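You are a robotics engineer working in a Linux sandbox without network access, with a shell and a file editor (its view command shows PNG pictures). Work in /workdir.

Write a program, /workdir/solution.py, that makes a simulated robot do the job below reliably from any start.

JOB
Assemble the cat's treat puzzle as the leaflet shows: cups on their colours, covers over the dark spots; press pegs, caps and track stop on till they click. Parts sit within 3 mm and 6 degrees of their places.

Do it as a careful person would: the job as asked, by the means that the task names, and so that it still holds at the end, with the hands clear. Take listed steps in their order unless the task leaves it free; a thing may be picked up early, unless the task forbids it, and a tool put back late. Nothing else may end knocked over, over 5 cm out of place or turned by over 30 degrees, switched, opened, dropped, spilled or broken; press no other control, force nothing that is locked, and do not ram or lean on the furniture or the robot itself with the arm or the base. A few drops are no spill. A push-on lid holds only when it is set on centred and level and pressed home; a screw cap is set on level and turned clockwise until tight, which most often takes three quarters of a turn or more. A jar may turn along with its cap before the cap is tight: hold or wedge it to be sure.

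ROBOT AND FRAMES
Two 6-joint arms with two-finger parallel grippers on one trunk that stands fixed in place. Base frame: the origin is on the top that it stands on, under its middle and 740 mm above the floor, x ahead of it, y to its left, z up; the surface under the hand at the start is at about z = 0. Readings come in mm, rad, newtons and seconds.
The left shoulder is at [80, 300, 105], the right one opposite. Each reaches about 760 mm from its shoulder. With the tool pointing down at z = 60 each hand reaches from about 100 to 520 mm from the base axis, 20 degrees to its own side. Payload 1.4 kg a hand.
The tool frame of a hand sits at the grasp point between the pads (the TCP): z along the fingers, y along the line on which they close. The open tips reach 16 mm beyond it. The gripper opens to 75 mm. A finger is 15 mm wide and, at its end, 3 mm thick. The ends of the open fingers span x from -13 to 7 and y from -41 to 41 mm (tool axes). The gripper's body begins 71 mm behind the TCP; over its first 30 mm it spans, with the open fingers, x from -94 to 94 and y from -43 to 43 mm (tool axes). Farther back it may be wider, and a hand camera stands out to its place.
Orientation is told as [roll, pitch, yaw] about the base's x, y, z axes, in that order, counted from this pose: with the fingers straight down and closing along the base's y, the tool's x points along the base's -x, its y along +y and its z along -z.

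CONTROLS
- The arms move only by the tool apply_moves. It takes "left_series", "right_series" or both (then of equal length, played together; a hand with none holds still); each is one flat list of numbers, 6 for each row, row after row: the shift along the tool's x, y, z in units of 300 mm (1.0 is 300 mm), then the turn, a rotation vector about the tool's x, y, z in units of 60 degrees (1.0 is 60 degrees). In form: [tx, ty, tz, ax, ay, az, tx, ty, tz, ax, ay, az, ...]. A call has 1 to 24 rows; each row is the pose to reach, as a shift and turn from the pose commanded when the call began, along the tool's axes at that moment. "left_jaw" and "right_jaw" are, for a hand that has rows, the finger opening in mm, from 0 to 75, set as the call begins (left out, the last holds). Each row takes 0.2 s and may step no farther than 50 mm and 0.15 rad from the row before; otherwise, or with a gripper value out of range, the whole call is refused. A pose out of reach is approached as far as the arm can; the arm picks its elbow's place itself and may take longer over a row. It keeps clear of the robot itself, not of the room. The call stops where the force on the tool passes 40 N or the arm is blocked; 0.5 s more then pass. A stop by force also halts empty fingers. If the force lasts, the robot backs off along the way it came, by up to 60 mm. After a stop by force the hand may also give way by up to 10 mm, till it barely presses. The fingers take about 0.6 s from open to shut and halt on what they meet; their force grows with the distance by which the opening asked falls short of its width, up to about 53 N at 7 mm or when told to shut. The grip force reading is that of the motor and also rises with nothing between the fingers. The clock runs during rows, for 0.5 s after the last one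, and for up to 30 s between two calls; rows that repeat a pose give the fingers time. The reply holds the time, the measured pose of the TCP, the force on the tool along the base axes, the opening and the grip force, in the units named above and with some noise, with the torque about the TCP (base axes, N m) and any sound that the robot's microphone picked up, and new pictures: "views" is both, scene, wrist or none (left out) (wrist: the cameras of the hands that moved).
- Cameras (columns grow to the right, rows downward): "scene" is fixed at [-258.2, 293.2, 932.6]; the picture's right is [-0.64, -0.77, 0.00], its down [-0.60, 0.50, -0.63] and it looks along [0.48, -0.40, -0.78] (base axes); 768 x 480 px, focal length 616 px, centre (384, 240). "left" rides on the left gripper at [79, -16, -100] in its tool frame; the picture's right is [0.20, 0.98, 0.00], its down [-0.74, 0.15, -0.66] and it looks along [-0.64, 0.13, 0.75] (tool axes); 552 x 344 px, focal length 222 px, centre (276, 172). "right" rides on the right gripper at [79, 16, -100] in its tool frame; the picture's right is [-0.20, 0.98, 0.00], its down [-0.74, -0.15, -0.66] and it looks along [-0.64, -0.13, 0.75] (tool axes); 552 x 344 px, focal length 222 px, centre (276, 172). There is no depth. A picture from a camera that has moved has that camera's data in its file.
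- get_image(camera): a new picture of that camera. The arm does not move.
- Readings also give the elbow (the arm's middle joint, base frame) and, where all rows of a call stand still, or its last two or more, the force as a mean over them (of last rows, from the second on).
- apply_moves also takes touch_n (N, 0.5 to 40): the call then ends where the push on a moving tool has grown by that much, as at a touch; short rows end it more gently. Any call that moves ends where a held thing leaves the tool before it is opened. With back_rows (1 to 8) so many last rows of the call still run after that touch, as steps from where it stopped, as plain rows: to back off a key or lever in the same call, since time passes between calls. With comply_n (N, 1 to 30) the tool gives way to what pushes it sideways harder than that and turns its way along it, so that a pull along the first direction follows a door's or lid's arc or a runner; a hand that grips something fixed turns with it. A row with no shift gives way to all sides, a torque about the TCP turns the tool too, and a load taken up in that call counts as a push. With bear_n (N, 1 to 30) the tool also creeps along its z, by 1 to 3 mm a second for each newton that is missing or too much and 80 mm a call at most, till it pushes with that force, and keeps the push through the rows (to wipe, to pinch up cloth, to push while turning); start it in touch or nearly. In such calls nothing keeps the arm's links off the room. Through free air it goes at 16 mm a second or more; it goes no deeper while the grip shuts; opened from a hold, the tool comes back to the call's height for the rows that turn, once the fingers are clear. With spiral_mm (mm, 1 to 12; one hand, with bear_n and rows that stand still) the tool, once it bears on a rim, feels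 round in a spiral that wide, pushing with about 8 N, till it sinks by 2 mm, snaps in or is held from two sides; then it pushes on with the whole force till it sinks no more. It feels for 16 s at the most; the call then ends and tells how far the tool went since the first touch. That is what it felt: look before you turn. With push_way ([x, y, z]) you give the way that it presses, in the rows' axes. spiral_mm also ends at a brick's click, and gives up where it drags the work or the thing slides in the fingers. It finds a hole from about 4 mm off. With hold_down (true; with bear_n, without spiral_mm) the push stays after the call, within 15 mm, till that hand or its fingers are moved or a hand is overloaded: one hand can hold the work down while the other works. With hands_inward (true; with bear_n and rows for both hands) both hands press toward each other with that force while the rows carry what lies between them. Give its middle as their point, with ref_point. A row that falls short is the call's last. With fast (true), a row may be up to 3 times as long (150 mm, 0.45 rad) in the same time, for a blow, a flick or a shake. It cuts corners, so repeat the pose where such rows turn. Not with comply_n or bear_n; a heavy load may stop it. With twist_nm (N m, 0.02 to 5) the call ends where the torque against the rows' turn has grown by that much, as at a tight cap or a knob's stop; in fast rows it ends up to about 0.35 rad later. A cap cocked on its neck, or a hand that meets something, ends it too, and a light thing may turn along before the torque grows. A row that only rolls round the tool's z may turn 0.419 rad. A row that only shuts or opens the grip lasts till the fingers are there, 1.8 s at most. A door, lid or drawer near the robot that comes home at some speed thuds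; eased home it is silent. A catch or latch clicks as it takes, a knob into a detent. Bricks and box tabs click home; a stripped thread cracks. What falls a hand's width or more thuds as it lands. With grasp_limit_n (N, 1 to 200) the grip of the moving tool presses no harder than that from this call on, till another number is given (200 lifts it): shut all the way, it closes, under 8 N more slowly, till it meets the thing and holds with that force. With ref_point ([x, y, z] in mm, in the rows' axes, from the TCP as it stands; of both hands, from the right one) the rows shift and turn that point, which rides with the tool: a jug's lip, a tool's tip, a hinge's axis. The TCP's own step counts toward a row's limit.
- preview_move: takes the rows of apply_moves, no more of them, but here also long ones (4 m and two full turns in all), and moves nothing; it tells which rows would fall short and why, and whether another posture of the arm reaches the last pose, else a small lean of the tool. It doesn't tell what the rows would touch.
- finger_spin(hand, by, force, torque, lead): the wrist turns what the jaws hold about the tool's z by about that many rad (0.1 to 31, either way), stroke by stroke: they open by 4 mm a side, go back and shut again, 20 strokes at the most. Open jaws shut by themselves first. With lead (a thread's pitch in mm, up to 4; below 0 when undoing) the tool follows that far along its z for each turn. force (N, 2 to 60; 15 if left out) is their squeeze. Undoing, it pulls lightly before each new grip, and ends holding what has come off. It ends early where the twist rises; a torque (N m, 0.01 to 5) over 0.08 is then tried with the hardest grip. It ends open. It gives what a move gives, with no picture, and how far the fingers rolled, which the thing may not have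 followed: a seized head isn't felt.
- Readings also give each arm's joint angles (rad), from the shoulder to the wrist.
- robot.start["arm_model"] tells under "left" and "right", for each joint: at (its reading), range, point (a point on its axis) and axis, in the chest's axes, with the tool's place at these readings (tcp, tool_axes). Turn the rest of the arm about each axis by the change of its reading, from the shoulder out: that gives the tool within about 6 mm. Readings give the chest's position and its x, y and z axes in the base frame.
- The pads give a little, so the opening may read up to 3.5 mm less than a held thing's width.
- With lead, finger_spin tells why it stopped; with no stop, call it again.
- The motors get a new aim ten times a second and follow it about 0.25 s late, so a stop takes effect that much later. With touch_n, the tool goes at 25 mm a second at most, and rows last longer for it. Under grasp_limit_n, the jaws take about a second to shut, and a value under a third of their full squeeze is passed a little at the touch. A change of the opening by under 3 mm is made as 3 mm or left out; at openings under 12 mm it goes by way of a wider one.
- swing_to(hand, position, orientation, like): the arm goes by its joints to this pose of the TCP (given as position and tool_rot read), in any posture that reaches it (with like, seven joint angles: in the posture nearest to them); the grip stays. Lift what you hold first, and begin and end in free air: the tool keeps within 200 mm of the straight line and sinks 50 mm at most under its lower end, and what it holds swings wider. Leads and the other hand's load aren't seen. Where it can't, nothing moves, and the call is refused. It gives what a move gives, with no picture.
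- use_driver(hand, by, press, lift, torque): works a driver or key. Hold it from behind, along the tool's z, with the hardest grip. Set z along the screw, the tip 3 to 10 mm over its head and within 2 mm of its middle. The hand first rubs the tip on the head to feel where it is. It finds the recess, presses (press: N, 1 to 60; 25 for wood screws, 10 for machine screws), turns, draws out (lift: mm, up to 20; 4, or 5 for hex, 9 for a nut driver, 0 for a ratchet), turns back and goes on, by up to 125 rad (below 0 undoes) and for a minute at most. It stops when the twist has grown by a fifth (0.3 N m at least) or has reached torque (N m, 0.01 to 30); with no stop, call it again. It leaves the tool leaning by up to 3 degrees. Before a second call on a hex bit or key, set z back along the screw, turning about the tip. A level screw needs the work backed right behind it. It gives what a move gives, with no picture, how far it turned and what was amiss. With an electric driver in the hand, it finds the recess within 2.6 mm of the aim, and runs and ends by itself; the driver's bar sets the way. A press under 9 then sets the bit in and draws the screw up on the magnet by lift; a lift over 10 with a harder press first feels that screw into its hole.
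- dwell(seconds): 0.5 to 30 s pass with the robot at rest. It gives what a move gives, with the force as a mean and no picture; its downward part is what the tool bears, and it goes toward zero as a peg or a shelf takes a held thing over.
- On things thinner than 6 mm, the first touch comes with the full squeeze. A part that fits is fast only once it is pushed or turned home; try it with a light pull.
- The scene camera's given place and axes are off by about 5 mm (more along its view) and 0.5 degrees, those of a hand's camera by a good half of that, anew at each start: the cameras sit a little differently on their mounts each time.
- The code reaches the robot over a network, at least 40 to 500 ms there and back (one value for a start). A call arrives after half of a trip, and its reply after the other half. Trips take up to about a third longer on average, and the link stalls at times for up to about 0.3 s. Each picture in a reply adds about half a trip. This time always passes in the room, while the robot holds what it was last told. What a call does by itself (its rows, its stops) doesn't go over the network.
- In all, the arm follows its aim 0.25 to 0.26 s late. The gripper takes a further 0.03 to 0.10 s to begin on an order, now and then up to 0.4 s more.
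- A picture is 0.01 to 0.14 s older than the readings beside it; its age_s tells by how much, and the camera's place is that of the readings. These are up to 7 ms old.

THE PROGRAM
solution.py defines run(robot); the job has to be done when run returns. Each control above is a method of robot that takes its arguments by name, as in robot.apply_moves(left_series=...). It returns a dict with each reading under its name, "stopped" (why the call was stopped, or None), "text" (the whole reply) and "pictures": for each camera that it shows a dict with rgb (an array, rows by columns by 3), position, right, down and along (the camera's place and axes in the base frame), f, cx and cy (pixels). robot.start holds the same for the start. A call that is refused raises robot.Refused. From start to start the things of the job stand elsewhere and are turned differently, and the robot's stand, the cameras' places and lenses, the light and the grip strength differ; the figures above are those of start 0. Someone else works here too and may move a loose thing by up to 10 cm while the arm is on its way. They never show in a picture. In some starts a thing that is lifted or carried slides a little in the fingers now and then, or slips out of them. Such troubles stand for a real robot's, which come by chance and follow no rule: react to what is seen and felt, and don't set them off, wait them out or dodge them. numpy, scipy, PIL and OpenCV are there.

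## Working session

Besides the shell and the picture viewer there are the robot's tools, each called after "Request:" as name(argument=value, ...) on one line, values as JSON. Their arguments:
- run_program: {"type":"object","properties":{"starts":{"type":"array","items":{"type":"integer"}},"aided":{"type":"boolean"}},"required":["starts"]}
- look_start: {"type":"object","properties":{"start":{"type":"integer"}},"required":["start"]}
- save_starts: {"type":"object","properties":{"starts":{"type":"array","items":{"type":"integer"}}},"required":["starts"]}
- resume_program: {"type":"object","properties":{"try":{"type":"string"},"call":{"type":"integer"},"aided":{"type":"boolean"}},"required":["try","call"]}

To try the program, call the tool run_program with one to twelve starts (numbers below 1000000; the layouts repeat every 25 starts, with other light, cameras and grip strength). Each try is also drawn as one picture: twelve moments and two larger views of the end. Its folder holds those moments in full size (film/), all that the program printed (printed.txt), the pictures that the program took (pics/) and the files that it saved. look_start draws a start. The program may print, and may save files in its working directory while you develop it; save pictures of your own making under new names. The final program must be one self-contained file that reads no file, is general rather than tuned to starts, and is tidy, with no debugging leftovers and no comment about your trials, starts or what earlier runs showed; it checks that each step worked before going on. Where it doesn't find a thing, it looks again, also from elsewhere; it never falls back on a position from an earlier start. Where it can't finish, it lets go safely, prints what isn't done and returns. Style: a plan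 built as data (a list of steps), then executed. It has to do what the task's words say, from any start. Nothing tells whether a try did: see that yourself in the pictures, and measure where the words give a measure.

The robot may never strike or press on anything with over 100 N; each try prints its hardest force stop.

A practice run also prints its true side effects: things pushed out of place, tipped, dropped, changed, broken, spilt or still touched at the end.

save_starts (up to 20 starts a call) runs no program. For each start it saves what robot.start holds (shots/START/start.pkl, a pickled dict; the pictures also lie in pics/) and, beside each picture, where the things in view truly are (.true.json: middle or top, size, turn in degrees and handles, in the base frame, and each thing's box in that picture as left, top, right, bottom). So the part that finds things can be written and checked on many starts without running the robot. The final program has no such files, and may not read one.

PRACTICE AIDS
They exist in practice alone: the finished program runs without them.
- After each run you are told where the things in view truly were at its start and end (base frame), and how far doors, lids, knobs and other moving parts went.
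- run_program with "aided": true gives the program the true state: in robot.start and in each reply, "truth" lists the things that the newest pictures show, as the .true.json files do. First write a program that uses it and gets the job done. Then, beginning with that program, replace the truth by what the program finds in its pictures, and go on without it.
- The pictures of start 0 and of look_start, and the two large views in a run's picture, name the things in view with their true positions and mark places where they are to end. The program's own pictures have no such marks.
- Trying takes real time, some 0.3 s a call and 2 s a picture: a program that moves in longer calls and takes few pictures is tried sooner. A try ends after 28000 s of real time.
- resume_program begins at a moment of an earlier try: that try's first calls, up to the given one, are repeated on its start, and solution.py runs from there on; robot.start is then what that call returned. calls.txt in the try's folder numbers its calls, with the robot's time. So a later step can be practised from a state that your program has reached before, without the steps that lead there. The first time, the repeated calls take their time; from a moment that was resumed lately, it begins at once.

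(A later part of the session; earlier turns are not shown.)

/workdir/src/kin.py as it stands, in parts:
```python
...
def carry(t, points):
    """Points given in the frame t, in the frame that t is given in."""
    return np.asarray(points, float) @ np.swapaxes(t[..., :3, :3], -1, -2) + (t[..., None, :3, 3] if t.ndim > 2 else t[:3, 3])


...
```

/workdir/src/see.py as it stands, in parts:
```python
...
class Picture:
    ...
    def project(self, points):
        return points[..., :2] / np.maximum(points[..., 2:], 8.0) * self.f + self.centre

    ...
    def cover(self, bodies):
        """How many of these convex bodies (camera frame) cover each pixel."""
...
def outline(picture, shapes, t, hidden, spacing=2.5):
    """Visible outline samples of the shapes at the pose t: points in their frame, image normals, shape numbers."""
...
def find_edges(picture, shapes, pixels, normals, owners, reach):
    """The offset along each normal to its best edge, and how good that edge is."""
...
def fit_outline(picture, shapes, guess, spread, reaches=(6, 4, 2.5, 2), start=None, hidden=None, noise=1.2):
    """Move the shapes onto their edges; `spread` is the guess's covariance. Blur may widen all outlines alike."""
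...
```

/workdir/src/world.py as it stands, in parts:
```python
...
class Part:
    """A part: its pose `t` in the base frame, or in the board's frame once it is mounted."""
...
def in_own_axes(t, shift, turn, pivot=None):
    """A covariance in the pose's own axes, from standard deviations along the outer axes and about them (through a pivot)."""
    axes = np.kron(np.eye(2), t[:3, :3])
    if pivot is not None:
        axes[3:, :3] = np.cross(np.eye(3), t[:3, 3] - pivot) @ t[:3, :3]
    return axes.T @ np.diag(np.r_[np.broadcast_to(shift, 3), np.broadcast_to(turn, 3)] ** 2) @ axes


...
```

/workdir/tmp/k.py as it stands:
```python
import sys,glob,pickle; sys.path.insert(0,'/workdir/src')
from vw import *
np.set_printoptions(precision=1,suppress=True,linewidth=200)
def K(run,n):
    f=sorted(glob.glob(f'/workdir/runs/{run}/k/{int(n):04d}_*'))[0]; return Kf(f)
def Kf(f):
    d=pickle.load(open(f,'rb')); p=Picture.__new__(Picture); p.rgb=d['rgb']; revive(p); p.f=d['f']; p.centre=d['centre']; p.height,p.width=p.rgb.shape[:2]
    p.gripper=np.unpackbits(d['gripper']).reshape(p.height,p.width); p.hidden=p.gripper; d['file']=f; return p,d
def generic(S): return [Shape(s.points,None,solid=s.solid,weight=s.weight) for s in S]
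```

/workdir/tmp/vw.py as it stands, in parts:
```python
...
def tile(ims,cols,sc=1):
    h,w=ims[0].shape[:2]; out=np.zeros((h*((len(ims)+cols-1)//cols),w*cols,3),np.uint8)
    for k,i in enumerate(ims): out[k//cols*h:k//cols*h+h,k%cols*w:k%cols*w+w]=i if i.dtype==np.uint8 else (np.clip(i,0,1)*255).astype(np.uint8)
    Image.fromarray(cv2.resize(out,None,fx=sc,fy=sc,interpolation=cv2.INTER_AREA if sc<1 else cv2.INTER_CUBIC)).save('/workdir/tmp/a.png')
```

```bash
cd /workdir/runs; cat > ../tmp/d.sh <<'E'
#!/bin/bash
# d.sh RUN a b [exclude-regex]
awk -v a=$2 -v b=$3 '$1>=a && $1<=b' /workdir/runs/$1/dbg.txt | grep -v "${4:-XXXX}" | sed 's/\[ */[/g; s/  */ /g; s/ \]/]/g; s/np.float64//g' | cut -c1-${W:-150}
E
chmod +x ../tmp/d.sh; ../tmp/d.sh 020_start1 36 290 "board\|take\|table\|grasp\| part \|down at"
```

```text
36 leaflet [547. -121.2] 0.7
36 stock red(304,478)3.0 yel(495,469)1.4 gre(245,362)3.3 blu(72,105)0.9 tea(160,111)3.4 tea(345,-321)2.0 tea(439,-450)2.0 pur(213,250)8.9 pur(556,209)
36 ===== slider 1 clock 128 cpu 38
41 held 66/88 [-0.8 -0.1 0.1] [0.2 -0.9 -1.] 
43 held 64/87 [-0.1 0.1 0.1] [-0.2 -0.3 -0.1] 
45 slider down -0.2
46 held 67/88 [-0.1 0.1 0.] [-0.3 -0.4 -0.6] 
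47 at mouth 0 [7.6 1.5 0.1]
48 entered [-0.8 2. -0.1] true [145.6 2. 1.] t2 y0
49 held 68/88 [-0.1 0.2 0.] [-0.3 -0.1 -0.5] 
49 at mouth 0 [3.4 0.8 -0.2]
50 entered [-0.8 1.9 -0.2] true [145.6 2. 1.] t1 y0
51 held 70/88 [-0.1 0.2 0.] [-0.3 0.1 -0.5] 
52 at mouth 1.2 [3.8 1.9 -0.4]
53 entered [-1.1 2.9 -0.] true [145.6 3. 1.] t1 y1
54 held 74/89 [-0.1 0.2 0.] [-0.3 0.1 -0.6] 
54 at mouth -1.2 [4.6 -0.5 -0.4]
55 entered [-4.2 1.4 -0.1] true [141.6 1. 0.] t1 y0
56 slid 121.5 [125.9 1.1 -0.1] true [126.6 1. 1.] t1 y1
57 slid 105.9 [107.7 -0.4 -0.2] true [107.6 0. 0.] t1 y1
58 slid 87.7 [90.8 0.8 -0.2] true [90.6 1. 0.] t1 y0
59 slid 70.8 [73.7 1.1 -0.4] true [73.6 1. 0.] t1 y0
60 slid 53.7 [55.5 0.2 -0.5] true [55.6 0. 0.] t1 y1
61 slid 35.5 [36.7 0.4 -0.4] true [36.6 0. 0.] t1 y1
62 slid 16.7 [18.3 0.3 -0.5] true [18.6 0. 0.] t1 y1
62 held 20/31 [-0.6 0. 1.3] [-0. -20.2 -0.2] SLID 32/36
64 DONE 32/34 [18.2 -0.1 -0.1] true [18.6 0. 0.] t0 y1
65 DONE 25/27 [18.5 -0.1 -0.1] true [18.6 0. 0.] t0 y1
69 slid 0.0 [1.5 -0.1 0.2] true [0.6 0. 0.] t0 y0
69 held 17/25 [-0. 0. -0.] [-0. -0.3 0.1] 
70 slid 0.0 [0.6 0.2 -0.4] true [-0.4 1. 0.] t0 y0
70 held 20/25 [0. 0. 0.] [-0. -0.1 0.] 
72 DONE 28/30 [0.1 0.9 -0.1] true [-0.4 1. 0.] t0 y0
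72 ===== track stop clock 219 cpu 45
81 held 52/52 [-0.3 0. 0.2] [-0. 0.3 0.1] 
83 held 52/52 [-0. -0. 0.1] [0. 0.6 -0.1] 
89 end 42 ratio 0.20
95 held 49/49 [-0.4 -0. 0.2] [-0. 1.1 -0.8] 
97 held 49/49 [-0. 0. 0.1] [0. 0.5 0.1] 
103 end 42 ratio 0.98
110 held 22/24 [-0.1 -0.1 -0.2] [-0.1 -0.1 -0.2] 
112 held 24/24 [0.1 -0.1 0.] [-0. -0.1 -0.] 
118 end 42 ratio 0.96
121 held 31/31 [-0. -0. 0.2] [0.1 -1.8 0.] 
123 held 26/31 [0.1 0. 0.1] [-0. -0.3 -0.] 
124 held 28/31 [0.1 -0.1 0.1] [0.2 0.3 0.] 
128 aimed [-0.2 -0.2] [-0.9 0.4 17.] tilt 0.6 bias [0. 0. 0.]
129 sink [1.1 -0.2 9.] true [-0.5 0. 9.] t3
130 sink [0.8 -0. 2.3] true [-0.5 0. 3.] t3
131 held 25/26 [0.3 0. 0.2] [-0.1 1.7 -0.] 
131 in [1.6 -0.7 1.7] true [-0.5 0. 2.] t3
132 press 13 2.1 [-0.6, -0.9, 9.0] 0 true [-0.5 0. 1.] t3
133 press 20 3.1 [1.0, 1.7, 17.2] 0 true [-0.5 0. 1.] t3
134 !! right joints allow a turn about the tool's z of: [2.618, -1.396] / heard: snap
134 press 26 3.8 [-1.2, -1.6, 20.8] 1 true [-0.5 0. 0.] t2
137 DONE 13/44 [0.4 0.1 -0.] true [-0.5 0. 0.] t0
137 ===== cover 1 clock 352 cpu 52
144 held 76/77 [-0.6 0.1 -0.] [-0.1 -0.5 -0.2] 
145 held 76/77 [-0.1 0.1 0.] [-0. 0.1 0.] 
147 held 68/77 [-0. 0. 0.1] [0.1 -0. 0.] 
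152 aimed [-0.2 -0.2] [-0.2 1.4 10.8] tilt 0.3 bias [0. 0. 0.]
153 sink [-1.1 -0.7 0.9] true [0. 0. 1.] t2 y0
154 held 77/77 [-0.1 0.1 0.] [0.1 0. -0.2] 
154 in [-0.4 -0.8 0.8] true [0. 0. 1.] t2 y0
157 DONE 55/84 [-2. 1.2 -0.] true [0. -1. 0.] t0 y0
158 DONE 98/107 [-0.3 -0.4 -0.1] true [0. -1. 0.] t0 y0
158 ===== cap 1 clock 390 cpu 55
161 search white [(array([516., 781., 11.]), (0.18)), (array([582., 154., 11.]), (0.0)), (array([654., 161., 11.]), (0.0))]
162 search white [(array([471., 404., 11.]), (1.0)), (array([516., 781., 11.]), (0.18)), (array([582., 154., 11.]), (0.0))]
170 held 25/33 [0.3 -0. 0.2] [-0. 0.1 -0.] 
171 held 24/32 [-0. -0. -0.] [-0. 0.1 0.] 
172 held 25/32 [-0.1 -0. -0.1] [0. 0.5 0.] 
175 aimed [-0.2 -0.2] [0.4 0.9 13.4] tilt 0.3 bias [0. 0. 0.]
176 sink [-0.8 -0.9 1.2] true [0. 0. 2.] t2
177 held 26/32 [-0. 0. -0.] [0. 0.5 0.] 
177 in [-0.2 -0.6 1.2] true [0. 0. 2.] t2
178 press 13 2.7 [0.2, 0.0, 7.8] 0 true [0. 0. 1.] t2
179 press 20 4.0 [-0.4, 1.2, 13.4] 0 true [0. 0. 0.] t3
180 !! left joints allow a turn about the tool's z of: [1.047, -3.142] / heard: snap
180 press 26 5.5 [-0.5, -0.5, 17.0] 1 true [0. 0. 0.] t2
183 DONE 46/51 [0.2 0.1 0.] true [0. 0. 0.] t0
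183 ===== peg 1 clock 438 cpu 61
189 held 13/13 [-0.2 0. -0.2] [0. -0.1 0.1] 
190 held 13/13 [0. 0. 0.] [-0. 0.1 -0.] 
204 held 22/22 [-0.5 -0.1 -0.4] [-0. -0.5 -0.] 
206 held 21/21 [-0. -0. -0.] [0. 0.3 -0.] 
207 held 21/21 [-0. -0. -0.] [-0. 0.2 0.] 
210 aimed [-0.2 -0.2] [-0.7 0.6 10.4] tilt 0.1 bias [0. 0. 0.]
211 sink [0.1 0.2 6.3] true [-95. -169. -40.5] t94
212 sink [0.3 0.4 5.] stirred true [-95. -169. -40.5] t94
213 sink [0.2 0.3 4.6] true [-95. -169. -40.5] t94
214 held 20/22 [0. -0. 0.] [-0. -0.7 0.] 
214 in [0.5 0.2 4.6] true [-95. -169. -40.5] t94
215 !! right joints allow a turn about the tool's z of: [0.175, -4.014] / heard: snap
215 press 13 5.6 [2.2, 0.4, 10.5] 1 true [-95. -169. -40.5] t94
218 DONE 43/45 [-0. 0.1 -0.] true [-95. -169. -40.5] t94
218 ===== peg 2 clock 507 cpu 65
224 held 44/44 [0.2 0. 0.3] [0. -0.2 0.3] 
225 held 40/44 [-0.1 -0. 0.] [0. 0.6 -0.2] 
236 held 10/14 [0.1 0. 0.] [0. -0.8 0.] 
238 held 14/14 [-0.1 -0. -0.1] [0. 0.2 0.] 
247 held 21/21 [-0.6 -0.1 -0.4] [0. -0.5 0.] 
248 held 21/21 [-0. -0. -0.] [-0. 0.2 0.] 
249 held 21/21 [-0. -0. -0.] [-0. 0.2 0.] 
254 aimed [-0.2 -0.2] [-0.8 1.9 11.7] tilt 0.0 bias [0. 0. 0.]
255 sink [-0.7 1.4 6.4] true [184.6 88. -40.5] t94
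256 sink [-2.9 1.7 6.6] stirred true [184.6 88. -40.5] t94
258 held 21/21 [-0. -0. -0.] [-0. -0.1 0.] 
260 aimed [0.2 0.2] [-0.2 0.7 10.3] tilt 0.4 bias [-0.1 -0. 0.2]
261 sink [-0.1 0.2 5.9] true [184.6 88. -40.5] t94
262 sink [-0.1 0.2 5.2] stirred true [184.6 88. -40.5] t94
263 sink [0. 0.1 4.4] true [184.6 88. -40.5] t94
264 held 21/21 [-0. -0. -0.] [-0. -0.1 0.] 
264 in [0.4 0.2 4.9] true [184.6 88. -40.5] t94
265 press 13 2.9 [2.4, 1.3, 11.8] 0 true [184.6 88. -40.5] t94
266 !! right joints allow a turn about the tool's z of: [0.349, -3.84] / heard: snap
266 press 20 7.1 [0.0, 0.4, 16.2] 1 true [184.6 88. -40.5] t94
269 DONE 42/44 [-0.2 0.5 -0.] true [184.6 88. -40.5] t94
269 ===== red cup clock 602 cpu 71
277 held 74/74 [-0.9 0.1 -0.5] [-0.6 -2. 0.2] 
278 held 73/75 [0.1 0. 0.] [-0.1 0.5 -0.1] 
279 held 65/75 [0.1 0. -0.] [-0.1 0.3 0.] 
280 held 73/75 [0. 0.1 -0.] [-0.2 0. -0.] 
280 aimed [-0.2 -0.2] [0.5 0.2 15.6] tilt 0.4 bias [0. 0. 0.]
281 sink [-0.1 -0.8 8.4] true [0. 0. 10.] t2
282 sink [0.2 -0.7 0.1] true [0. 0. 2.] t2
283 held 68/71 [0.3 -0. 0.] [0.1 1.5 -0.] 
283 in [-0.8 -0.6 0.6] true [0. 0. 2.] t2
286 DONE 71/84 [-0.9 -0. -0.] true [0. 0. 0.] t0
286 ===== slider 1 clock 635 cpu 74
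287 DONE 25/27 [-0.2 1.2 -0.1] true [-0.4 1. 0.] t0 y0
287 ===== track stop clock 637 cpu 74
287 ===== cover 1 clock 637 cpu 74
288 DONE 92/107 [-0.6 -0.4 -0.2] true [0. -1. 0.] t0 y0
288 ===== cap 1 clock 641 cpu 75
288 ===== peg 1 clock 641 cpu 75
288 ===== peg 2 clock 641 cpu 75
288 ===== red cup clock 641 cpu 75
289 END clock 646 cpu 75
```

```bash
cd /workdir/runs; grep -n "=====\|TROUBLE\|GAVE" 020_start7/dbg.txt | cut -d: -f2 | cut -c1-70 | paste -sd'|' | cut -c1-1500; ../tmp/d.sh 020_start7 130 330 "table\|down at\|search" | sed -n 1,150p | grep -v "held .*/.* \[.*\] \[.*\] $" | sed 's/true.*t94//'
```

```text
39 ===== slider 1 clock 141 cpu 38|69 ===== track stop clock 221 cpu 44|125 ===== cover 1 clock 336 cpu 51|140 ===== cap 1 clock 369 cpu 54|151 TROUBLE the part has shifted in the fingers|170 TROUBLE the board is not in sight|172 ===== peg 1 clock 432 cpu 60|194 TROUBLE the part slipped out|270 TROUBLE the part found no way in|336 TROUBLE the part found no way in|404 TROUBLE the part found no way in|478 TROUBLE the part found no way in|479 GAVE UP peg 1|485 ===== peg 2 clock 1046 cpu 89|569 TROUBLE the part found no way in|649 TROUBLE the part found no way in|714 TROUBLE the part found no way in|776 TROUBLE the part found no way in|799 ===== red cup clock 1654 cpu 116|835 ===== slider 1 clock 1729 cpu 119|836 TROUBLE the part is not seen at its place|844 TROUBLE the part is still off its place|853 ===== track stop clock 1762 cpu 122|853 ===== cover 1 clock 1762 cpu 122|854 ===== cap 1 clock 1764 cpu 123|854 ===== peg 2 clock 1764 cpu 123|854 ===== red cup clock 1764 cpu 123
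130 grasp [0.1 0.2 0.6] opening 12.4 52.1
133 board 424/630 [237.1 -54. 92.5]
135 board 437/645 [237.3 -53.9 92.6]
135 aimed [-0.2 -0.2] [-0.4 -0. 10.2] tilt 0.3 bias [0. 0. 0.]
136 sink [0.5 0.2 1.2] true [-0.1 1.7 2.] t2 y0
137 board 441/658 [237.6 -53.8 92.6]
137 in [0.1 0.2 1.] true [-0.1 0.7 2.] t1 y0
140 board 453/636 [237.1 -54.1 92.6]
140 DONE 99/102 [-0.8 0.5 -0.2] true [-1.1 0.7 0.] t0 y0
140 ===== cap 1 clock 369 cpu 54
140 take right cost 6.3 lean -15 [204.7 171. 11.3] 0
143 part ['50/54'] [-2.6 0.3 -0.1] axis -1 ('true', array([-1.9, 2.4, -0.]), -105.0, 0)
149 grasp [-0.8 -0.3 -0.2] opening 20.8 52.4
151 held 13/36 [-0.8 -0. 0.6] [-0. 11.8 0.] SLID 31/34
151 board 327/542 [236.9 -53.6 92.6]
151 TROUBLE the part has shifted in the fingers
153 board 297/516 [237.2 -54.6 92.5]
154 board 295/549 [237. -54.7 92.5]
155 aimed [-0.2 -0.2] [0.2 -0.9 9.3] tilt 0.2 bias [0. 0. 0.]
156 sink [-0.3 -0.9 6.3] true [-0.2 0.9 8.] t11
157 sink [-0. -1.1 6.5] stirred true [-0.2 -0.1 8.] t11
159 board 301/543 [236.8 -54.7 92.5]
160 aimed [0.2 0.2] [0.8 -1.2 11.6] tilt 0.2 bias [0.1 0.2 0.1]
161 sink [0.2 -0.2 5.2] true [0.9 1.8 7.] t11
162 sink [0. 0.4 0.5] true [0.9 1.8 2.] t11
163 board 295/569 [236.8 -54.7 92.5]
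163 in [0.4 0.7 0.5] true [0.9 1.8 2.] t11
164 press 13 1.7 [0.3, -1.5, 9.7] 0 true [0.9 1.8 1.] t11
165 press 20 2.9 [0.6, 0.3, 16.7] 0 true [0.9 1.8 1.] t9
166 press 26 5.2 [0.2, -0.9, 22.5] 0 true [0.9 1.8 0.] t8
167 press 32 7.1 [-1.4, -1.4, 25.1] 0 true [0.8 0.8 0.] t7
170 board 199/526 [236.8 -54.7 92.5]
170 board 204/540 20 [236.8 -54.7 92.5]
170 board 159/511 inf [236.8 -54.7 92.5]
170 TROUBLE the board is not in sight
172 ===== peg 1 clock 432 cpu 60
172 take right cost 32.5 lean 0 [362.5 -296.1 8.4] 1
173 part ['55/55', '30/57'] [-0.3 0. -0.] axis 28 ('true', array([-0.8, -0.6, 0.7]), 28.0, 94)
178 grasp [-0.9 -0.6 0.2] opening 14.8 52.0
185 take right cost 18.5 lean -45 [224.6 -411.7 8.4] 1
187 part ['43/45', '21/42'] [2.9 -2.3 0.1] axis -152 ('true', array([0.3, -0.1, 0.8]), -73.0, 94)
192 grasp [-0.6 -0.4 -0.4] opening 13.9 51.9
194 !! stopped in row 22 (right hand): the held thing left the tool; the commanded pose is now the measured one right joints allow a turn about the to
194 TROUBLE the part slipped out
196 take right cost 21.6 lean 37 [233.8 -387.2 8.4] 1
198 part ['50/50', '34/50'] [0.2 0.2 0.] axis 72 ('true', array([-1.7, -0.4, 0.7]), -29.0, 94)
204 grasp [-0.3 -0. 0.1] opening 14.2 51.4
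210 take right cost 0.0 lean 0 [363.4 -375.2 23.2] 0
211 part ['42/42'] [2.3 0.7 -0.] axis -2 ('true', array([-1.3, 0.5, -0.5]), -22.0, 0)
213 grasp [-1.2 0.3 0.2] opening 16.6 52.4
216 board 317/365 [236.8 -53.5 92.7]
217 board 322/371 [236.6 -54.2 92.5]
217 aimed [-0.2 -0.2] [0.5 -0.1 11.4] tilt 0.4 bias [0. 0. 0.]
218 sink [0.1 0. 7.3] true [0.8 -0.4 7.5] t2
219 sink [-0.3 -0.8 7.1] stirred true [0.8 -0.4 7.5] t2
221 board 330/375 [236.5 -54.4 92.5]
222 board 315/373 [236.2 -54.3 92.4]
223 board 320/372 [236.4 -54.1 92.6]
228 aimed [0.2 0.2] [0.6 -0.3 10.5] tilt 0.2 bias [0. 0. -0.1]
229 sink [-0. -0.3 6.7] true [0.8 -0.4 7.5] t1
230 sink [0.2 -0.2 6.6] stirred true [0.8 -0.4 7.5] t2
232 board 323/370 [236.1 -54.3 92.6]
233 aimed [-0.2 0.2] [0.6 0.1 11.] tilt 0.2 bias [-0.1 -0.1 0.2]
234 sink [0.1 0. 7.2] true [0.8 -0.4 7.5] t1
235 sink [0.4 -0.1 6.9] stirred true [0.8 -0.4 7.5] t2
237 board 331/373 [236.5 -54.6 92.5]
237 aimed [1. -1.] [1.2 -1.1 10.1] tilt 0.2 bias [-0.1 -0.1 0.2]
238 sink [0.4 -0.5 7.8] true [0.8 -0.4 8.5] t1
239 sink [0.3 -0.4 6.9] stirred true [0.8 -0.4 7.5] t2
241 board 327/372 [236.4 -54.2 92.5]
242 aimed [-1.4 0.6] [-1.1 0.2 10.3] tilt 0.3 bias [-0.1 -0.1 0.3]
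243 sink [-1.1 -0.5 7.] true [0.8 -0.4 7.5] t1
244 sink [-0.5 -0.6 6.9] stirred true [0.8 -0.4 7.5] t1
246 board 320/367 [236.2 -54. 92.5]
251 aimed [1. 1.4] [2.6 0.5 12.2] tilt 0.1 bias [-0.1 -0.1 0.3]
252 sink [1.9 0.8 7.8] true [2.9 0.5 7.5] t1
253 sink [0.1 -0. 7.3] stirred true [0.8 -0.4 7.5] t2
255 board 316/370 [236.5 -54.5 92.4]
258 aimed [-1. -1.8] [-0.4 -2.1 11.4] tilt 0.2 bias [-0. -0.1 0.1]
259 sink [-1.2 -1.9 7.7] true [-0.3 -2.3 8.5] t1
260 sink [-2.5 -4.7 7.9] stirred true [-2.5 -6.2 8.5] t3
262 board 327/370 [236.1 -54.2 92.5]
267 aimed [2.2 -0.2] [2.9 -0.7 9.7] tilt 0.1 bias [0.2 0.2 -0.4]
268 sink [2.5 -0.5 7.] true [2.8 -0.5 7.5] t1
269 sink [1.9 -2.4 6.9] stirred true [1.7 -3.4 8.5] t2
270 TROUBLE the part found no way in
276 take right cost 0.0 lean 0 [420.9 -74.4 23.2] 0
278 part ['42/42'] [0.3 -0.2 -0.1] axis 121 ('true', array([0.2, 0.4, -0.6]), 96.0, 0)
282 grasp [1.1 0.5 0.9] opening 16.5 51.9
285 board 318/366 [236.5 -53.9 92.6]
286 board 320/369 [236.9 -54. 92.5]
291 aimed [-0.2 -0.2] [0.1 -0.7 10.3] tilt 0.1 bias [0. 0. 0.]
292 sink [-0.4 0. 7.] true [0.8 -0.4 7.5] t2
293 sink [-0.3 -0.2 6.7] stirred true [0.8 -0.4 7.5] t3
295 board 321/370 [236.4 -54.3 92.5]
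296 aimed [0.2 0.2] [0.8 -0.1 11.4] tilt 0.1 bias [-0.1 -0.1 0.2]
297 sink [0.1 -0. 7.1] true [0.8 -0.4 7.5] t2
298 sink [0.4 -0.1 6.8] stirred true [0.8 -0.4 7.5] t2
300 board 327/369 [236.5 -54.1 92.6]
305 aimed [-0.2 0.2] [-0.7 0.3 8.4] tilt 0.1 bias [-0.1 -0.1 0.3]
306 sink [-0.4 -0.1 7.5] true [0.8 -0.4 7.5] t2
307 sink [-0.1 -0.2 7.1] stirred true [0.8 -0.4 7.5] t2
309 board 327/370 [236.6 -54.6 92.5]
310 aimed [1. -1.] [2.1 -1. 12.9] tilt 0.2 bias [-0.1 -0.1 0.2]
311 sink [1.2 -0.4 8.] true [0.8 -0.4 7.5] t2
312 sink [0.8 -0.3 7.2] stirred true [0.8 -0.4 7.5] t2
314 board 325/372 [236.6 -54. 92.5]
316 aimed [-1.4 0.6] [-0.9 0.3 9.] tilt 0.3 bias [-0. -0. 0.1]
317 sink [-0.8 0.2 6.8] true [0.8 -0.4 7.5] t2
318 sink [-0.7 -0.5 6.6] stirred true [0.8 -0.4 7.5] t2
320 board 329/373 [236.4 -54.3 92.6]
323 aimed [1. 1.4] [1.6 1. 13.1] tilt 0.4 bias [-0.1 -0.1 0.3]
324 sink [1.1 1. 7.] true [1.9 0.6 7.5] t2
325 sink [-0.1 -0. 6.3] stirred true [0.8 -0.4 7.5] t3
```

```bash
cd /workdir/tmp; ./d.sh 020_start7 150 170 | grep held; G=0.8 python v.py 020_start7 6 45 2.2 150 o150 151 o151 154 o154 163 o163 020_start1 62 o62 137 o137; cp a.png b.png; python - <<'E'
import cv2,glob,numpy as np
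a=cv2.imread('/workdir/tmp/b.png'); b=cv2.imread(glob.glob('/workdir/runs/020_start7/o/0170*')[0])
b=cv2.resize(b,(a.shape[1],int(b.shape[0]*a.shape[1]/b.shape[1]))); cv2.imwrite('/workdir/tmp/a.png',np.vstack([a,b]))
E
```

```text
150 held 12/36 [0.6 0. 0.5] [-0. -0.1 0.] 
151 held 13/36 [-0.8 -0. 0.6] [-0. 11.8 0.] SLID 31/34
153 held 31/34 [-0.1 0. -0.1] [-0. 0.1 0.] 
154 held 27/35 [-0.1 -0. -0.1] [0. -0.2 -0.] 
159 held 27/34 [-0.1 -0. -0.1] [0. -0.1 -0.] 
163 held 28/35 [-0. -0. -0.] [0. -0.2 -0.] 
```

View /workdir/tmp/a.png

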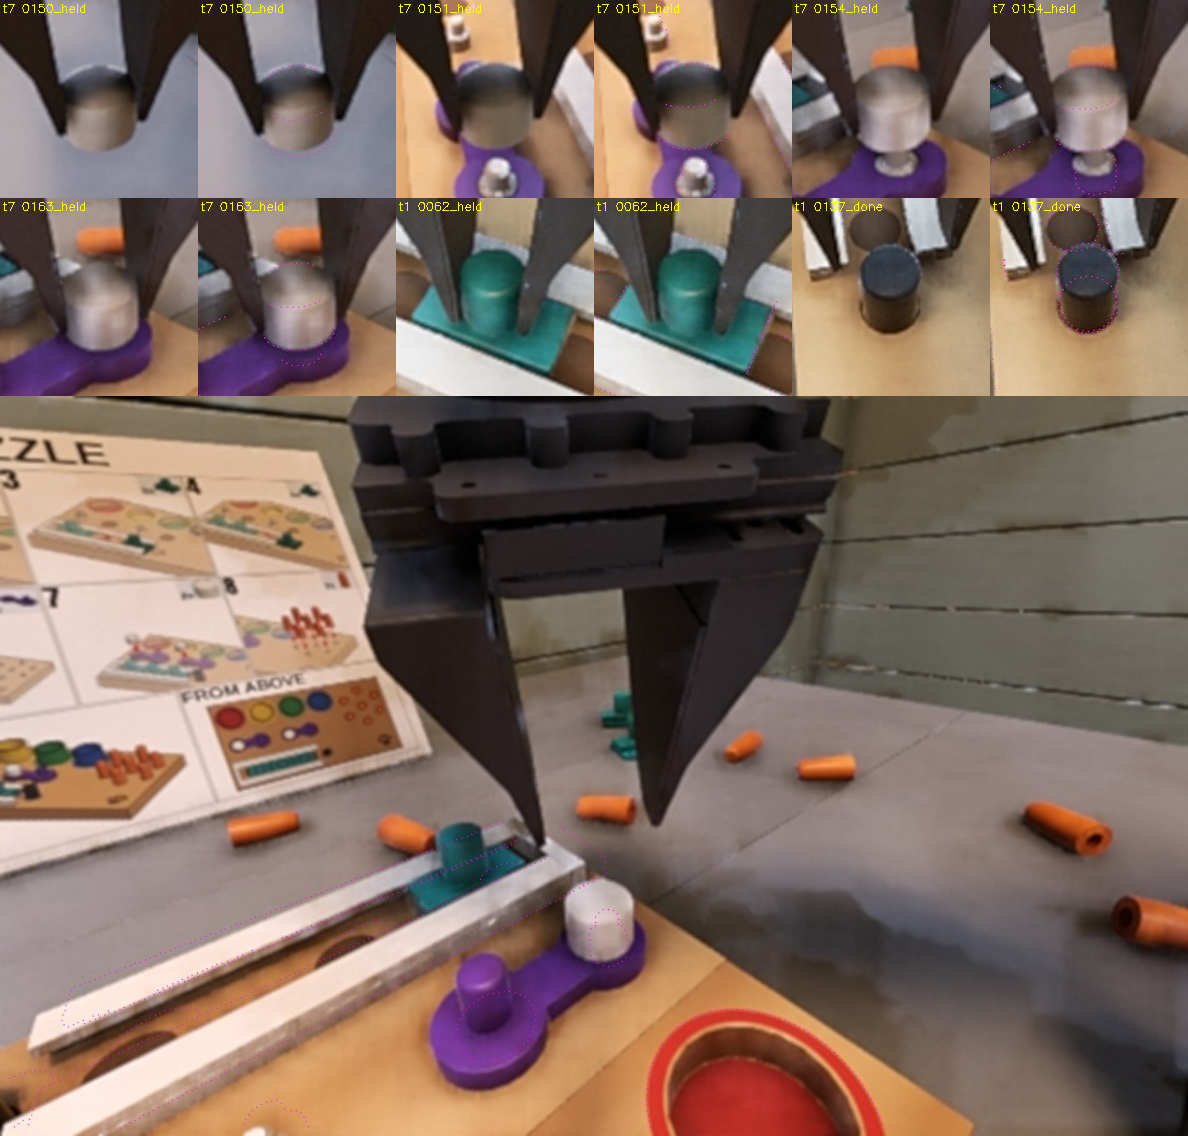

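```bash
cd /workdir/tmp; cat > bf.py <<'E'
from k import *
def show(run,n):
    p,d=K(run,n); t=inv(d['camera'])@d['board']; hid=cv2.dilate(p.gripper,np.ones((7,7),np.uint8))
    if 'doubt' in d: hid=hid|cv2.dilate(p.cover([carry(d['guess'],s.points) for s in Part(d['kind'],d['colour']).shapes]),np.ones((7,7),np.uint8))
    f=fit_outline(p,BOARD,t,in_own_axes(np.eye(4),1.5,.006),hidden=hid)
    pts,nr,o=outline(p,BOARD,f.t,hid); px=p.project(carry(f.t,pts)); off,q=find_edges(p,BOARD,px,nr,o,2)
    im=cv2.resize((p.rgb*255).astype(np.uint8),None,fx=2,fy=2,interpolation=cv2.INTER_CUBIC)
    for a,b,c in zip(px,off,q): cv2.circle(im,tuple(np.round((a+.5)*2-.5).astype(int).tolist()),1,(0,255,0) if abs(b-fit_outline.wider)<1.1 and c>.15 else (0,0,255) if c<=.15 else (255,0,255),-1)
    print(f.agree,f.seen,fit_outline.wider); return im[::-1,::-1][250:]
a=sys.argv[1:]; tile([show(r,n) for r,n in zip(a[::2],a[1::2])],1)
E
python bf.py 020_start7 163 020_start7 151
```

```text
303 688 -0.08483470855245209
349 633 -0.16047170643811293
```

View /workdir/tmp/a.png

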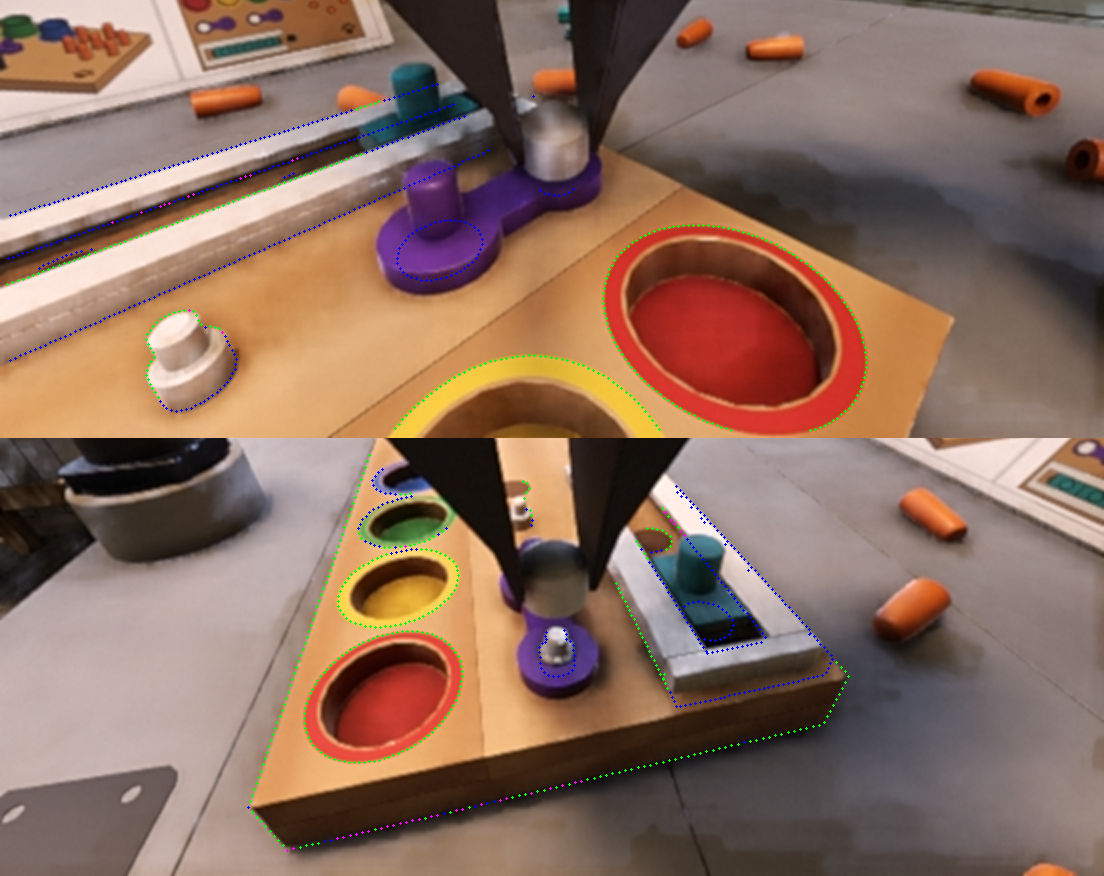

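```bash
cd /workdir/tmp; ./d.sh 020_start2 30 270 "table\|down at\|search\|board \|take\|grasp" | sed 's/true.*t94//' | awk '!/held/ || /SLID/' | head -125
```

```text
38 leaflet [566. 336.4] 0.8
38 stock red(89,527)1.7 yel(282,805)3.1 gre(337,543)3.6 blu(140,721)2.0 tea(390,108)4.1 tea(172,-70)1.8 tea(412,-100)1.6 pur(362,616)5.9 pur(438,531)5
38 ===== slider 1 clock 139 cpu 37
39 part ['87/97'] [-0.7 0.2 -0.5] axis 105 ('true', array([-1.3, -0.3, -0.6]), -75.0, 0)
47 slider down -0.7
49 at mouth 0 [4.9 0.9 0.4]
50 entered [-3.4 -0.6 0.1] true [143.7 -0.7 1.] t2 y0
51 at mouth 0 [3.2 0.3 -0.5]
52 entered [-5.3 1. -0.4] true [140.7 1.2 1.] t2 y0
53 !! left hand out of reach, approached as far as the arm can: row 3 (row 3: the arm would meet the robot's body; short by 10.0 mm and 0.0 rad) / lef
53 slid 120.4 [136.5 0.6 -0.1] true [137.7 0.2 1.] t2 y0
55 !! left hand out of reach, approached as far as the arm can: row 2 (row 2: the arm would meet the robot's body; short by 6.0 mm and 0.0 rad) / left
55 slid 116.8 [134.2 -0.5 0.] true [134.7 0.1 1.] t2 y0
57 !! left hand out of reach, approached as far as the arm can: row 2 (row 2: the arm would meet the robot's body; short by 7.0 mm and 0.0 rad) / left
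57 slid 114.4 [133.7 -0.2 0.2] true [134.7 0.1 1.] t1 y0
59 !! left hand out of reach, approached as far as the arm can: row 2 (row 2: the arm would meet the robot's body; short by 8.0 mm and 0.035 rad) / le
59 slid 115.2 [132.8 -0.8 0.] true [133.7 0.1 1.] t1 y0
62 DONE 65/74 [132.7 -0.7 -0.1] true [133.7 -0.9 0.] t0 y0
64 DONE 48/69 [131.9 -0.2 -0.1] true [133.7 -0.9 0.] t0 y0
67 slid 111.8 [114. 0.1 -0.1] true [114.7 -0.2 0.] t1 y-1
68 !! left hand out of reach, approached as far as the arm can: row 3 (row 3: the arm would meet the robot's body; short by 8.0 mm and 0.0 rad) / left
68 slid 94.0 [106.1 0. 0.4] true [106.7 -0.4 0.] t1 y-1
70 !! left hand out of reach, approached as far as the arm can: row 2 (row 2: the arm would meet the robot's body; short by 3.0 mm and 0.0 rad) / left
70 slid 85.3 [102.7 1.1 -0.3] true [103.7 0.6 0.] t0 y-2
72 !! left hand out of reach, approached as far as the arm can: row 3 (row 3: the arm would meet the robot's body; short by 6.0 mm and 0.0 rad) / left
72 slid 83.9 [97.2 0.8 -0.] true [97.7 0.5 0.] t0 y-1
74 !! left hand out of reach, approached as far as the arm can: row 2 (row 2: the arm would meet the robot's body; short by 5.0 mm and 0.0 rad) / left
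74 slid 78.0 [94. 1.1 0.] true [94.7 0.4 0.] t0 y-1
77 DONE 20/39 [93.6 0.2 0.] true [95.7 0.4 0.] t0 y0
77 TROUBLE the part is still off its place
81 DONE 16/30 [91.2 0.6 0.] true [95.7 0.4 0.] t0 y0
84 slid 71.5 [74.8 0.4 -0.] true [76.7 -0.9 0.] t1 y0
85 slid 54.8 [68.8 0. 0.] true [70.7 -1. 1.] t1 y0
86 held 7/20 [2.2 -0. 1.] [0.1 -28.6 0.7] SLID 32/35
88 DONE 19/29 [66.3 -0.5 -0.] true [70.7 -0. 0.] t0 y1
88 TROUBLE the part is still off its place
91 DONE 16/28 [66.9 -0.6 -0.] true [70.7 -0. 0.] t0 y1
94 slid 47.2 [48.4 0.4 0.] true [49.7 -1.4 1.] t1 y-1
95 slid 28.4 [33.8 -0.6 -0.1] true [36.7 -1.6 1.] t1 y0
96 slid 13.8 [23.3 -1. -0.4] true [26.7 -0.8 0.] t1 y0
97 held 4/22 [3. -0. 2.3] [0.1 -27.4 0.9] SLID 31/36
99 DONE 20/29 [21.9 -0.8 -0.] true [25.7 -0.8 0.] t0 y0
99 TROUBLE the part is still off its place
102 DONE 15/29 [24.4 -1.3 -0.1] true [25.7 -0.8 0.] t0 y0
105 slid 4.3 [4.9 -0.3 0.2] true [7.7 -0.1 0.] t0 y-2
105 held 11/23 [3.1 -0. 2.1] [0.1 -25.7 0.6] SLID 35/36
107 DONE 19/24 [2.7 -0.6 -0.] true [6.7 -0.1 0.] t0 y-2
107 TROUBLE the part is still off its place
110 DONE 32/33 [6.5 -1.6 -0.1] true [6.7 -0.1 0.] t0 y-2
113 slid 0.0 [3.6 -0.5 0.3] true [4.7 0.8 0.] t1 y0
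114 slid 0.0 [1.8 -0.6 0.2] true [1.7 0.8 1.] t1 y0
115 slid 0.0 [1.6 -0.4 0.1] true [1.7 0.8 1.] t1 y0
116 slid 0.0 [1.1 -0.7 -0.] true [1.7 0.8 1.] t1 y0
117 slid 0.0 [1.3 -0.5 -0.] true [1.7 0.8 1.] t1 y0
118 slid 0.0 [1.2 -0.5 -0.] true [1.7 0.8 1.] t1 y0
120 DONE 35/36 [1.7 0.1 -0.1] true [1.7 0.8 0.] t0 y0
120 TROUBLE the part is still off its place
122 GAVE UP slider 1
123 ===== track stop clock 302 cpu 51
124 part ['63/63'] [-1.5 0.5 -0.4] axis 121 ('true', array([-1.3, -0.5, -0.5]), -59.0, 90)
135 part ['59/59'] [-2.3 -0.3 0.1] axis 60 ('true', array([-1.7, -2. , 0.1]), 151.0, 90)
135 end 42 ratio 0.06
138 part ['46/59'] [1.9 4.6 -0.2] axis -120 ('true', array([0.2, 2.7, -0.]), 151.0, 90)
138 end 42 ratio 0.91
154 part ['49/50'] [-4.4 -1. -0.3] axis -74 ('true', array([-2. , -0.6, -0.3]), -62.0, 0)
154 end 42 ratio 1.10
165 aimed [-0.2 -0.2] [0.9 2.7 16.1] tilt 2.1 bias [0. 0. 0.]
166 sink [1.9 1.4 14.8] true [1.5 4.2 15.] t5
167 sink [1.8 1.5 14.9] stirred true [1.5 5.2 15.] t6
172 aimed [0.2 0.2] [0.3 3.8 17.4] tilt 0.9 bias [-0.4 0.3 -1.]
173 sink [1.4 -2.7 8.6] true [0.6 1.2 9.] t6
174 sink [1.4 -0.8 7.2] true [0.6 1.2 8.] t6
175 sink [1.3 -1.1 7.2] stirred true [0.6 1.2 8.] t6
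178 aimed [-0.2 0.2] [-0.6 3.2 17.1] tilt 0.1 bias [-0.4 0.3 -1.]
179 sink [0.3 -2. 8.2] true [-0.4 1.2 9.] t7
180 sink [0.2 -0.1 0.9] true [-0.4 2.2 2.] t7
181 in [0.5 -0.7 1.] true [-0.4 2.2 2.] t7
182 press 13 0.6 [0.9, -0.4, 7.9] 0 true [-0.4 2.2 1.] t7
183 press 20 1.0 [2.5, 0.6, 13.8] 0 true [-0.4 2.2 1.] t7
184 press 26 1.5 [3.9, 0.3, 16.5] 0 true [-0.4 2.2 1.] t6
185 press 32 1.7 [3.5, -0.8, 21.1] 0 true [-0.4 2.2 1.] t6
188 DONE 25/46 [1.5 -1.1 3.5] true [-0.4 0.2 1.] t0
192 press 15 0.8 [1.0, 0.2, 8.8] 0 
193 press 23 1.4 [3.6, -0.5, 16.3] 0 
194 press 30 1.6 [4.4, 1.2, 20.8] 0 
195 press 36 3.0 [4.3, 0.3, 24.4] 0 
196 press 42 3.5 [4.4, -1.2, 27.1] 0 
198 TROUBLE the part did not click
201 part ['24/43'] [0.3 -0.8 -0.] axis 27 ('true', array([-0.7, -0.1, 2.4]), -62.0, 0)
201 end 42 ratio 1.15
211 aimed [-0.2 -0.2] [-1.1 2.8 16.6] tilt 0.1 bias [0. 0. 0.]
212 sink [-0.9 2.4 16.3] true [-2.5 4.1 15.] t4
213 sink [-0.7 2.2 16.2] stirred true [-2.5 4.1 15.] t4
217 aimed [0.2 0.2] [-0.4 2.8 16.4] tilt 0.4 bias [-0.4 0.2 -1.8]
218 sink [1.1 -1.5 8.4] true [0.6 0.2 8.] t5
219 sink [1.1 -1.3 8.1] true [0.6 0.2 8.] t5
220 sink [0.9 -1.3 7.9] stirred true [0.6 0.2 8.] t5
225 aimed [-0.2 0.2] [-0.4 2.6 16.8] tilt 0.4 bias [-0.4 0.2 -1.8]
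226 sink [0.8 -1.9 8.4] true [-0.4 0.2 8.] t5
227 sink [0.6 -1.5 7.9] true [-0.4 1.2 8.] t5
228 sink [1.2 -1.5 7.9] stirred true [-0.4 1.2 8.] t5
233 aimed [1. -1.] [0.6 1.4 15.8] tilt 0.8 bias [-0.4 0.2 -1.8]
234 sink [1.4 -2.2 8.4] true [0.6 0.2 8.] t4
235 sink [1.4 -1.9 7.9] true [0.6 0.2 8.] t4
236 sink [1.4 -1.9 7.9] stirred true [0.6 0.2 8.] t4
239 aimed [-1.4 0.6] [-1.7 3.8 17.4] tilt 1.1 bias [-0.4 0.2 -1.8]
240 sink [-1.1 1.3 14.3] true [-1.4 3.1 15.] t4
241 sink [-0.8 1.1 14.3] stirred true [-1.4 3.1 15.] t4
247 aimed [1. 1.4] [0.9 3.8 16.7] tilt 0.3 bias [-0.6 0.3 -2.5]
248 sink [1.8 0.5 12.8] true [1.6 2.2 14.] t4
249 sink [1.6 0.3 12.9] stirred true [1.6 2.2 14.] t5
255 aimed [-1. -1.8] [-1.3 1.5 16.9] tilt 0.4 bias [-0.5 0.3 -2.3]
256 sink [-0.7 -2. 12.6] true [-1.4 0.1 13.] t5
257 sink [-0.7 -2.1 12.4] stirred true [-1.4 0.1 13.] t5
260 aimed [2.2 -0.2] [1.5 1.7 16.1] tilt 0.7 bias [-0.4 0.2 -1.8]
261 sink [2.1 -0.2 13.2] true [1.6 2.2 14.] t4
262 sink [2.1 -0.5 13.3] stirred true [1.6 2.2 14.] t5
263 TROUBLE the part found no way in
```

```bash
cd /workdir/tmp; for r in 2 3 7; do echo "--- $r"; grep "=====\|TROUBLE" ../runs/020_start$r/dbg.txt | cut -c1-42 | sed 's/TROUBLE the part//; s/=====//; s/clock.*//' | paste -sd'|' | cut -c1-900; done; ./d.sh 020_start7 700 800 | grep -B1 "press\| in \[" | grep -v "held\|board" | head -20;  ./d.sh 020_start2 700 800 | grep -B6 -A5 " in \[" | grep -v "held\|board" | head -20; ./d.sh 020_start3 370 440 | grep "sink\|aimed" | head -18
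```

```text
--- 2
38  slider 1 |77  is still off its place|88  is still off its place|99  is still off its place|107  is still off its plac|120  is still off its plac|123  track stop |198  did not click|263  found no way in|280  has shifted in the fi|292  has shifted in the fi|294  has shifted in the fi|301  cover 1 |327  cap 1 |357  peg 1 |426  found no way in|487  found no way in|551  peg 2 |559  slipped out|570  slipped out|646  found no way in|708  found no way in|776  found no way in|783  red cup |789  has shifted in the fi|830  cover 1 |831  cap 1 |831  peg 1 |831  red cup 
--- 3
38  slider 1 |62  is not seen at its pla|72  track stop |110  cover 1 |128  cap 1 |150  has shifted in the fi|231  found no way in|252  has shifted in the fi|266 TROUBLE the fingers did not close on t|289  peg 1 |365  found no way in|428  found no way in|486  found no way in|550  found no way in|611  found no way in|618  peg 2 |619  is not where it was|716  found no way in|779  found no way in|846  found no way in|914  found no way in|921  red cup |951  slider 1 |952  is not seen at its pl|955  track stop |955  cover 1 |956  cap 1 |956  red cup 
--- 7
39  slider 1 |69  track stop |125  cover 1 |140  cap 1 |151  has shifted in the fi|170 TROUBLE the board is not in sight|172  peg 1 |194  slipped out|270  found no way in|336  found no way in|404  found no way in|478  found no way in|485  peg 2 |569  found no way in|649  found no way in|714  found no way in|776  found no way in|799  red cup |835  slider 1 |836  is not seen at its pl|844  is still off its plac|853  track stop |853  cover 1 |854  cap 1 |854  peg 2 |854  red cup 
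794 in [-0.3 0.3 4.9] true [-187.9 -234.7 -29.5] t0
795 press 13 1.7 [-0.4, -0.6, 9.6] 0 true [-187.9 -234.7 -29.5] t0
796 !! right joints allow a turn about the tool's z of: [3.665, -0.349] / heard: snap
796 press 20 7.8 [0.2, 1.5, 17.0] 1 true [-187.9 -234.7 -29.5] t0
382 aimed [-0.2 -0.2] [0.5 0.4 11.2] tilt 0.2 bias [0. 0. 0.]
383 sink [0.1 -0.2 6.4] true [1.1 -0.3 7.5] t2
384 sink [0.3 0.2 6.4] stirred true [1.1 -0.3 6.5] t2
391 aimed [0.2 0.2] [0.1 0.2 9.8] tilt 0.3 bias [-0.1 -0.2 0.4]
392 sink [0.2 -0.8 6.6] true [1.1 -0.3 7.5] t2
393 sink [0.2 -0.4 6.4] stirred true [1.1 -0.3 7.5] t2
396 aimed [-0.2 0.2] [-0.2 0.7 10.3] tilt 0.2 bias [-0.1 -0.4 0.7]
397 sink [0.6 -0.2 6.4] true [1.1 -0.3 7.5] t1
398 sink [0.7 -0.4 6.2] stirred true [1.1 -0.3 6.5] t2
401 aimed [1. -1.] [1.6 -0.8 9.6] tilt 0.6 bias [-0.2 -0.7 1.1]
402 sink [0.6 -1.1 7.2] true [0.1 -0.4 7.5] t1
403 sink [1. -0.5 6.8] stirred true [1.1 -0.3 7.5] t2
408 aimed [-1.4 0.6] [-0.7 1.5 11.3] tilt 0.4 bias [-0.2 -0.7 1.3]
409 sink [-0.7 1.1 7.9] true [-1. 0.5 8.5] t1
410 sink [0.3 -0.1 7.6] stirred true [0.1 -0.4 7.5] t1
415 aimed [1. 1.4] [1.3 2.2 13.1] tilt 0.1 bias [-0.2 -0.5 1.]
416 sink [1.4 1.7 7.6] true [1. 1.7 7.5] t2
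417 sink [0.5 0.2 6.8] stirred true [1.1 -0.3 7.5] t2
```

```bash
cd /workdir/tmp; ./d.sh 020_start3 128 289 "table\|down at\|search\|aimed" | awk '!/held/ || /SLID/ || /^1[345]/' | awk '!/sink/ || NR%4==0' | awk '/board/{k=$NF; if(k==p) next; p=k} {print}' | cut -c1-130 | head -70
```

```text
128 board 585/671 [312.4 213.9 265.8]
128 DONE 83/88 [-0.8 -0.3 -0.] true [-0.3 0.1 0.] t0 y0
128 ===== cap 1 clock 332 cpu 50
128 take left cost 0.3 lean 0 [351.5 438.8 11.3] 0
129 part ['44/51'] [-0. 1.4 -0.] axis -1 ('true', array([-0.6, 2.1, 0.]), -104.0, 0)
134 grasp [-1.2 -0.5 -0.9] opening 20.4 56.3
135 held 24/37 [2.2 -0. 0.9] [0. -61.3 0.] SLID 32/36
136 held 27/36 [0.1 -0. 0.] [0. -0.2 -0.] 
142 take left cost 35.8 lean 0 [359.7 456.6 11.] 1
143 part ['38/54'] [-0.2 2.7 -0.] axis 112 ('true', array([-3. , 3.7, 2.]), 136.0, 0)
148 grasp [0.2 -0.6 0.5] opening 20.6 55.3
149 held 24/34 [-0.4 -0. -0.2] [-0. -0. 0.] 
150 held 19/34 [-1.6 -0. 2.7] [-0. 10. 0.] SLID 33/33
150 TROUBLE the part has shifted in the fingers
152 held 32/34 [-0.1 -0. -0.] [0. -0.1 -0.] 
156 take left cost 21.8 lean 37 [218.7 457.2 11.] 1
158 part ['22/48'] [1. -0.6 -0.] axis 122 ('true', array([-1.4, 0.5, 2.]), 143.0, 0)
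162 grasp [0.3 -1. -0.9] opening 20.2 55.8
168 take left cost 0.3 lean 0 [159.9 493.3 11.2] 0
169 part ['38/52'] [-0.1 1.3 -0.] axis -2 ('true', array([-1.2, 1.6, -2.]), 101.0, 96)
174 grasp [-0.2 0.1 -0.9] opening 22.5 55.8
177 board 600/770 [312.7 214.4 265.9]
182 sink [0.1 0.5 7.3] true [-1.4 0.4 9.] t96
192 sink [-1.2 0.2 6.6] stirred true [-2.3 -0.6 9.] t95
201 board 597/756 [312.4 213.4 265.8]
207 board 584/731 [312.3 214.1 265.9]
209 sink [-1.3 1.5 6.9] true [-2.4 0.4 9.] t94
212 board 586/731 [312.2 213. 265.8]
217 sink [0.8 1.4 6.6] stirred true [1.6 0.6 9.] t94
226 board 602/757 [312.3 213.4 265.9]
231 TROUBLE the part found no way in
237 take left cost 0.3 lean 0 [420.5 493.6 11.2] 0
238 part ['29/53'] [-0.8 0.1 -0.] axis 15 ('true', array([0.7, -0.3, -2.]), 3.0, 96)
242 grasp [-0.2 0.3 -0.9] opening 23.5 56.2
244 board 646/774 [312.6 213.4 265.8]
252 held 13/42 [-0.3 0. -0.2] [0. -60. 0.] SLID 29/40
252 TROUBLE the part has shifted in the fingers
258 take left cost 22.3 lean -45 [535.7 414.8 11.] 1
259 part ['33/58'] [5.9 -10.3 0.3] axis 120 ('true', array([5.7, -8.5, 0.3]), -1.0, 96)
265 grasp [0.1 -1.2 0.3] opening 17.0 56.1
266 TROUBLE the fingers did not close on the part
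268 take left cost 0.3 lean 0 [267.7 562.9 11.3] 0
269 part ['48/52'] [-0.3 0.5 0.] axis 1 ('true', array([-1.6, 2.3, 0.]), 64.0, 0)
273 grasp [0.6 0.4 -0.2] opening 20.6 56.3
282 board 335/507 [312.3 213.5 265.9]
282 in [0.1 -0.6 2.2] true [-0.3 -0.5 3.] t2
283 press 13 2.9 [1.0, 0.1, 8.8] 0 true [0.7 -0.4 1.] t2
284 press 20 3.9 [-0.2, 0.6, 15.1] 0 true [0.7 -0.4 1.] t2
285 press 26 5.8 [0.6, 0.4, 21.0] 0 true [0.7 -0.4 0.] t2
286 !! left joints allow a turn about the tool's z of: [0.175, -4.014] / heard: snap
286 press 32 9.2 [-0.4, 1.9, 23.0] 1 true [0.7 -0.4 0.] t0
289 board 439/583 [311.8 213.3 265.8]
289 DONE 48/52 [0.2 0.2 0.] true [0.7 -0.4 0.] t0
289 ===== peg 1 clock 626 cpu 76
289 take right cost 23.0 lean -45 [76.4 82.2 8.4] 1
```

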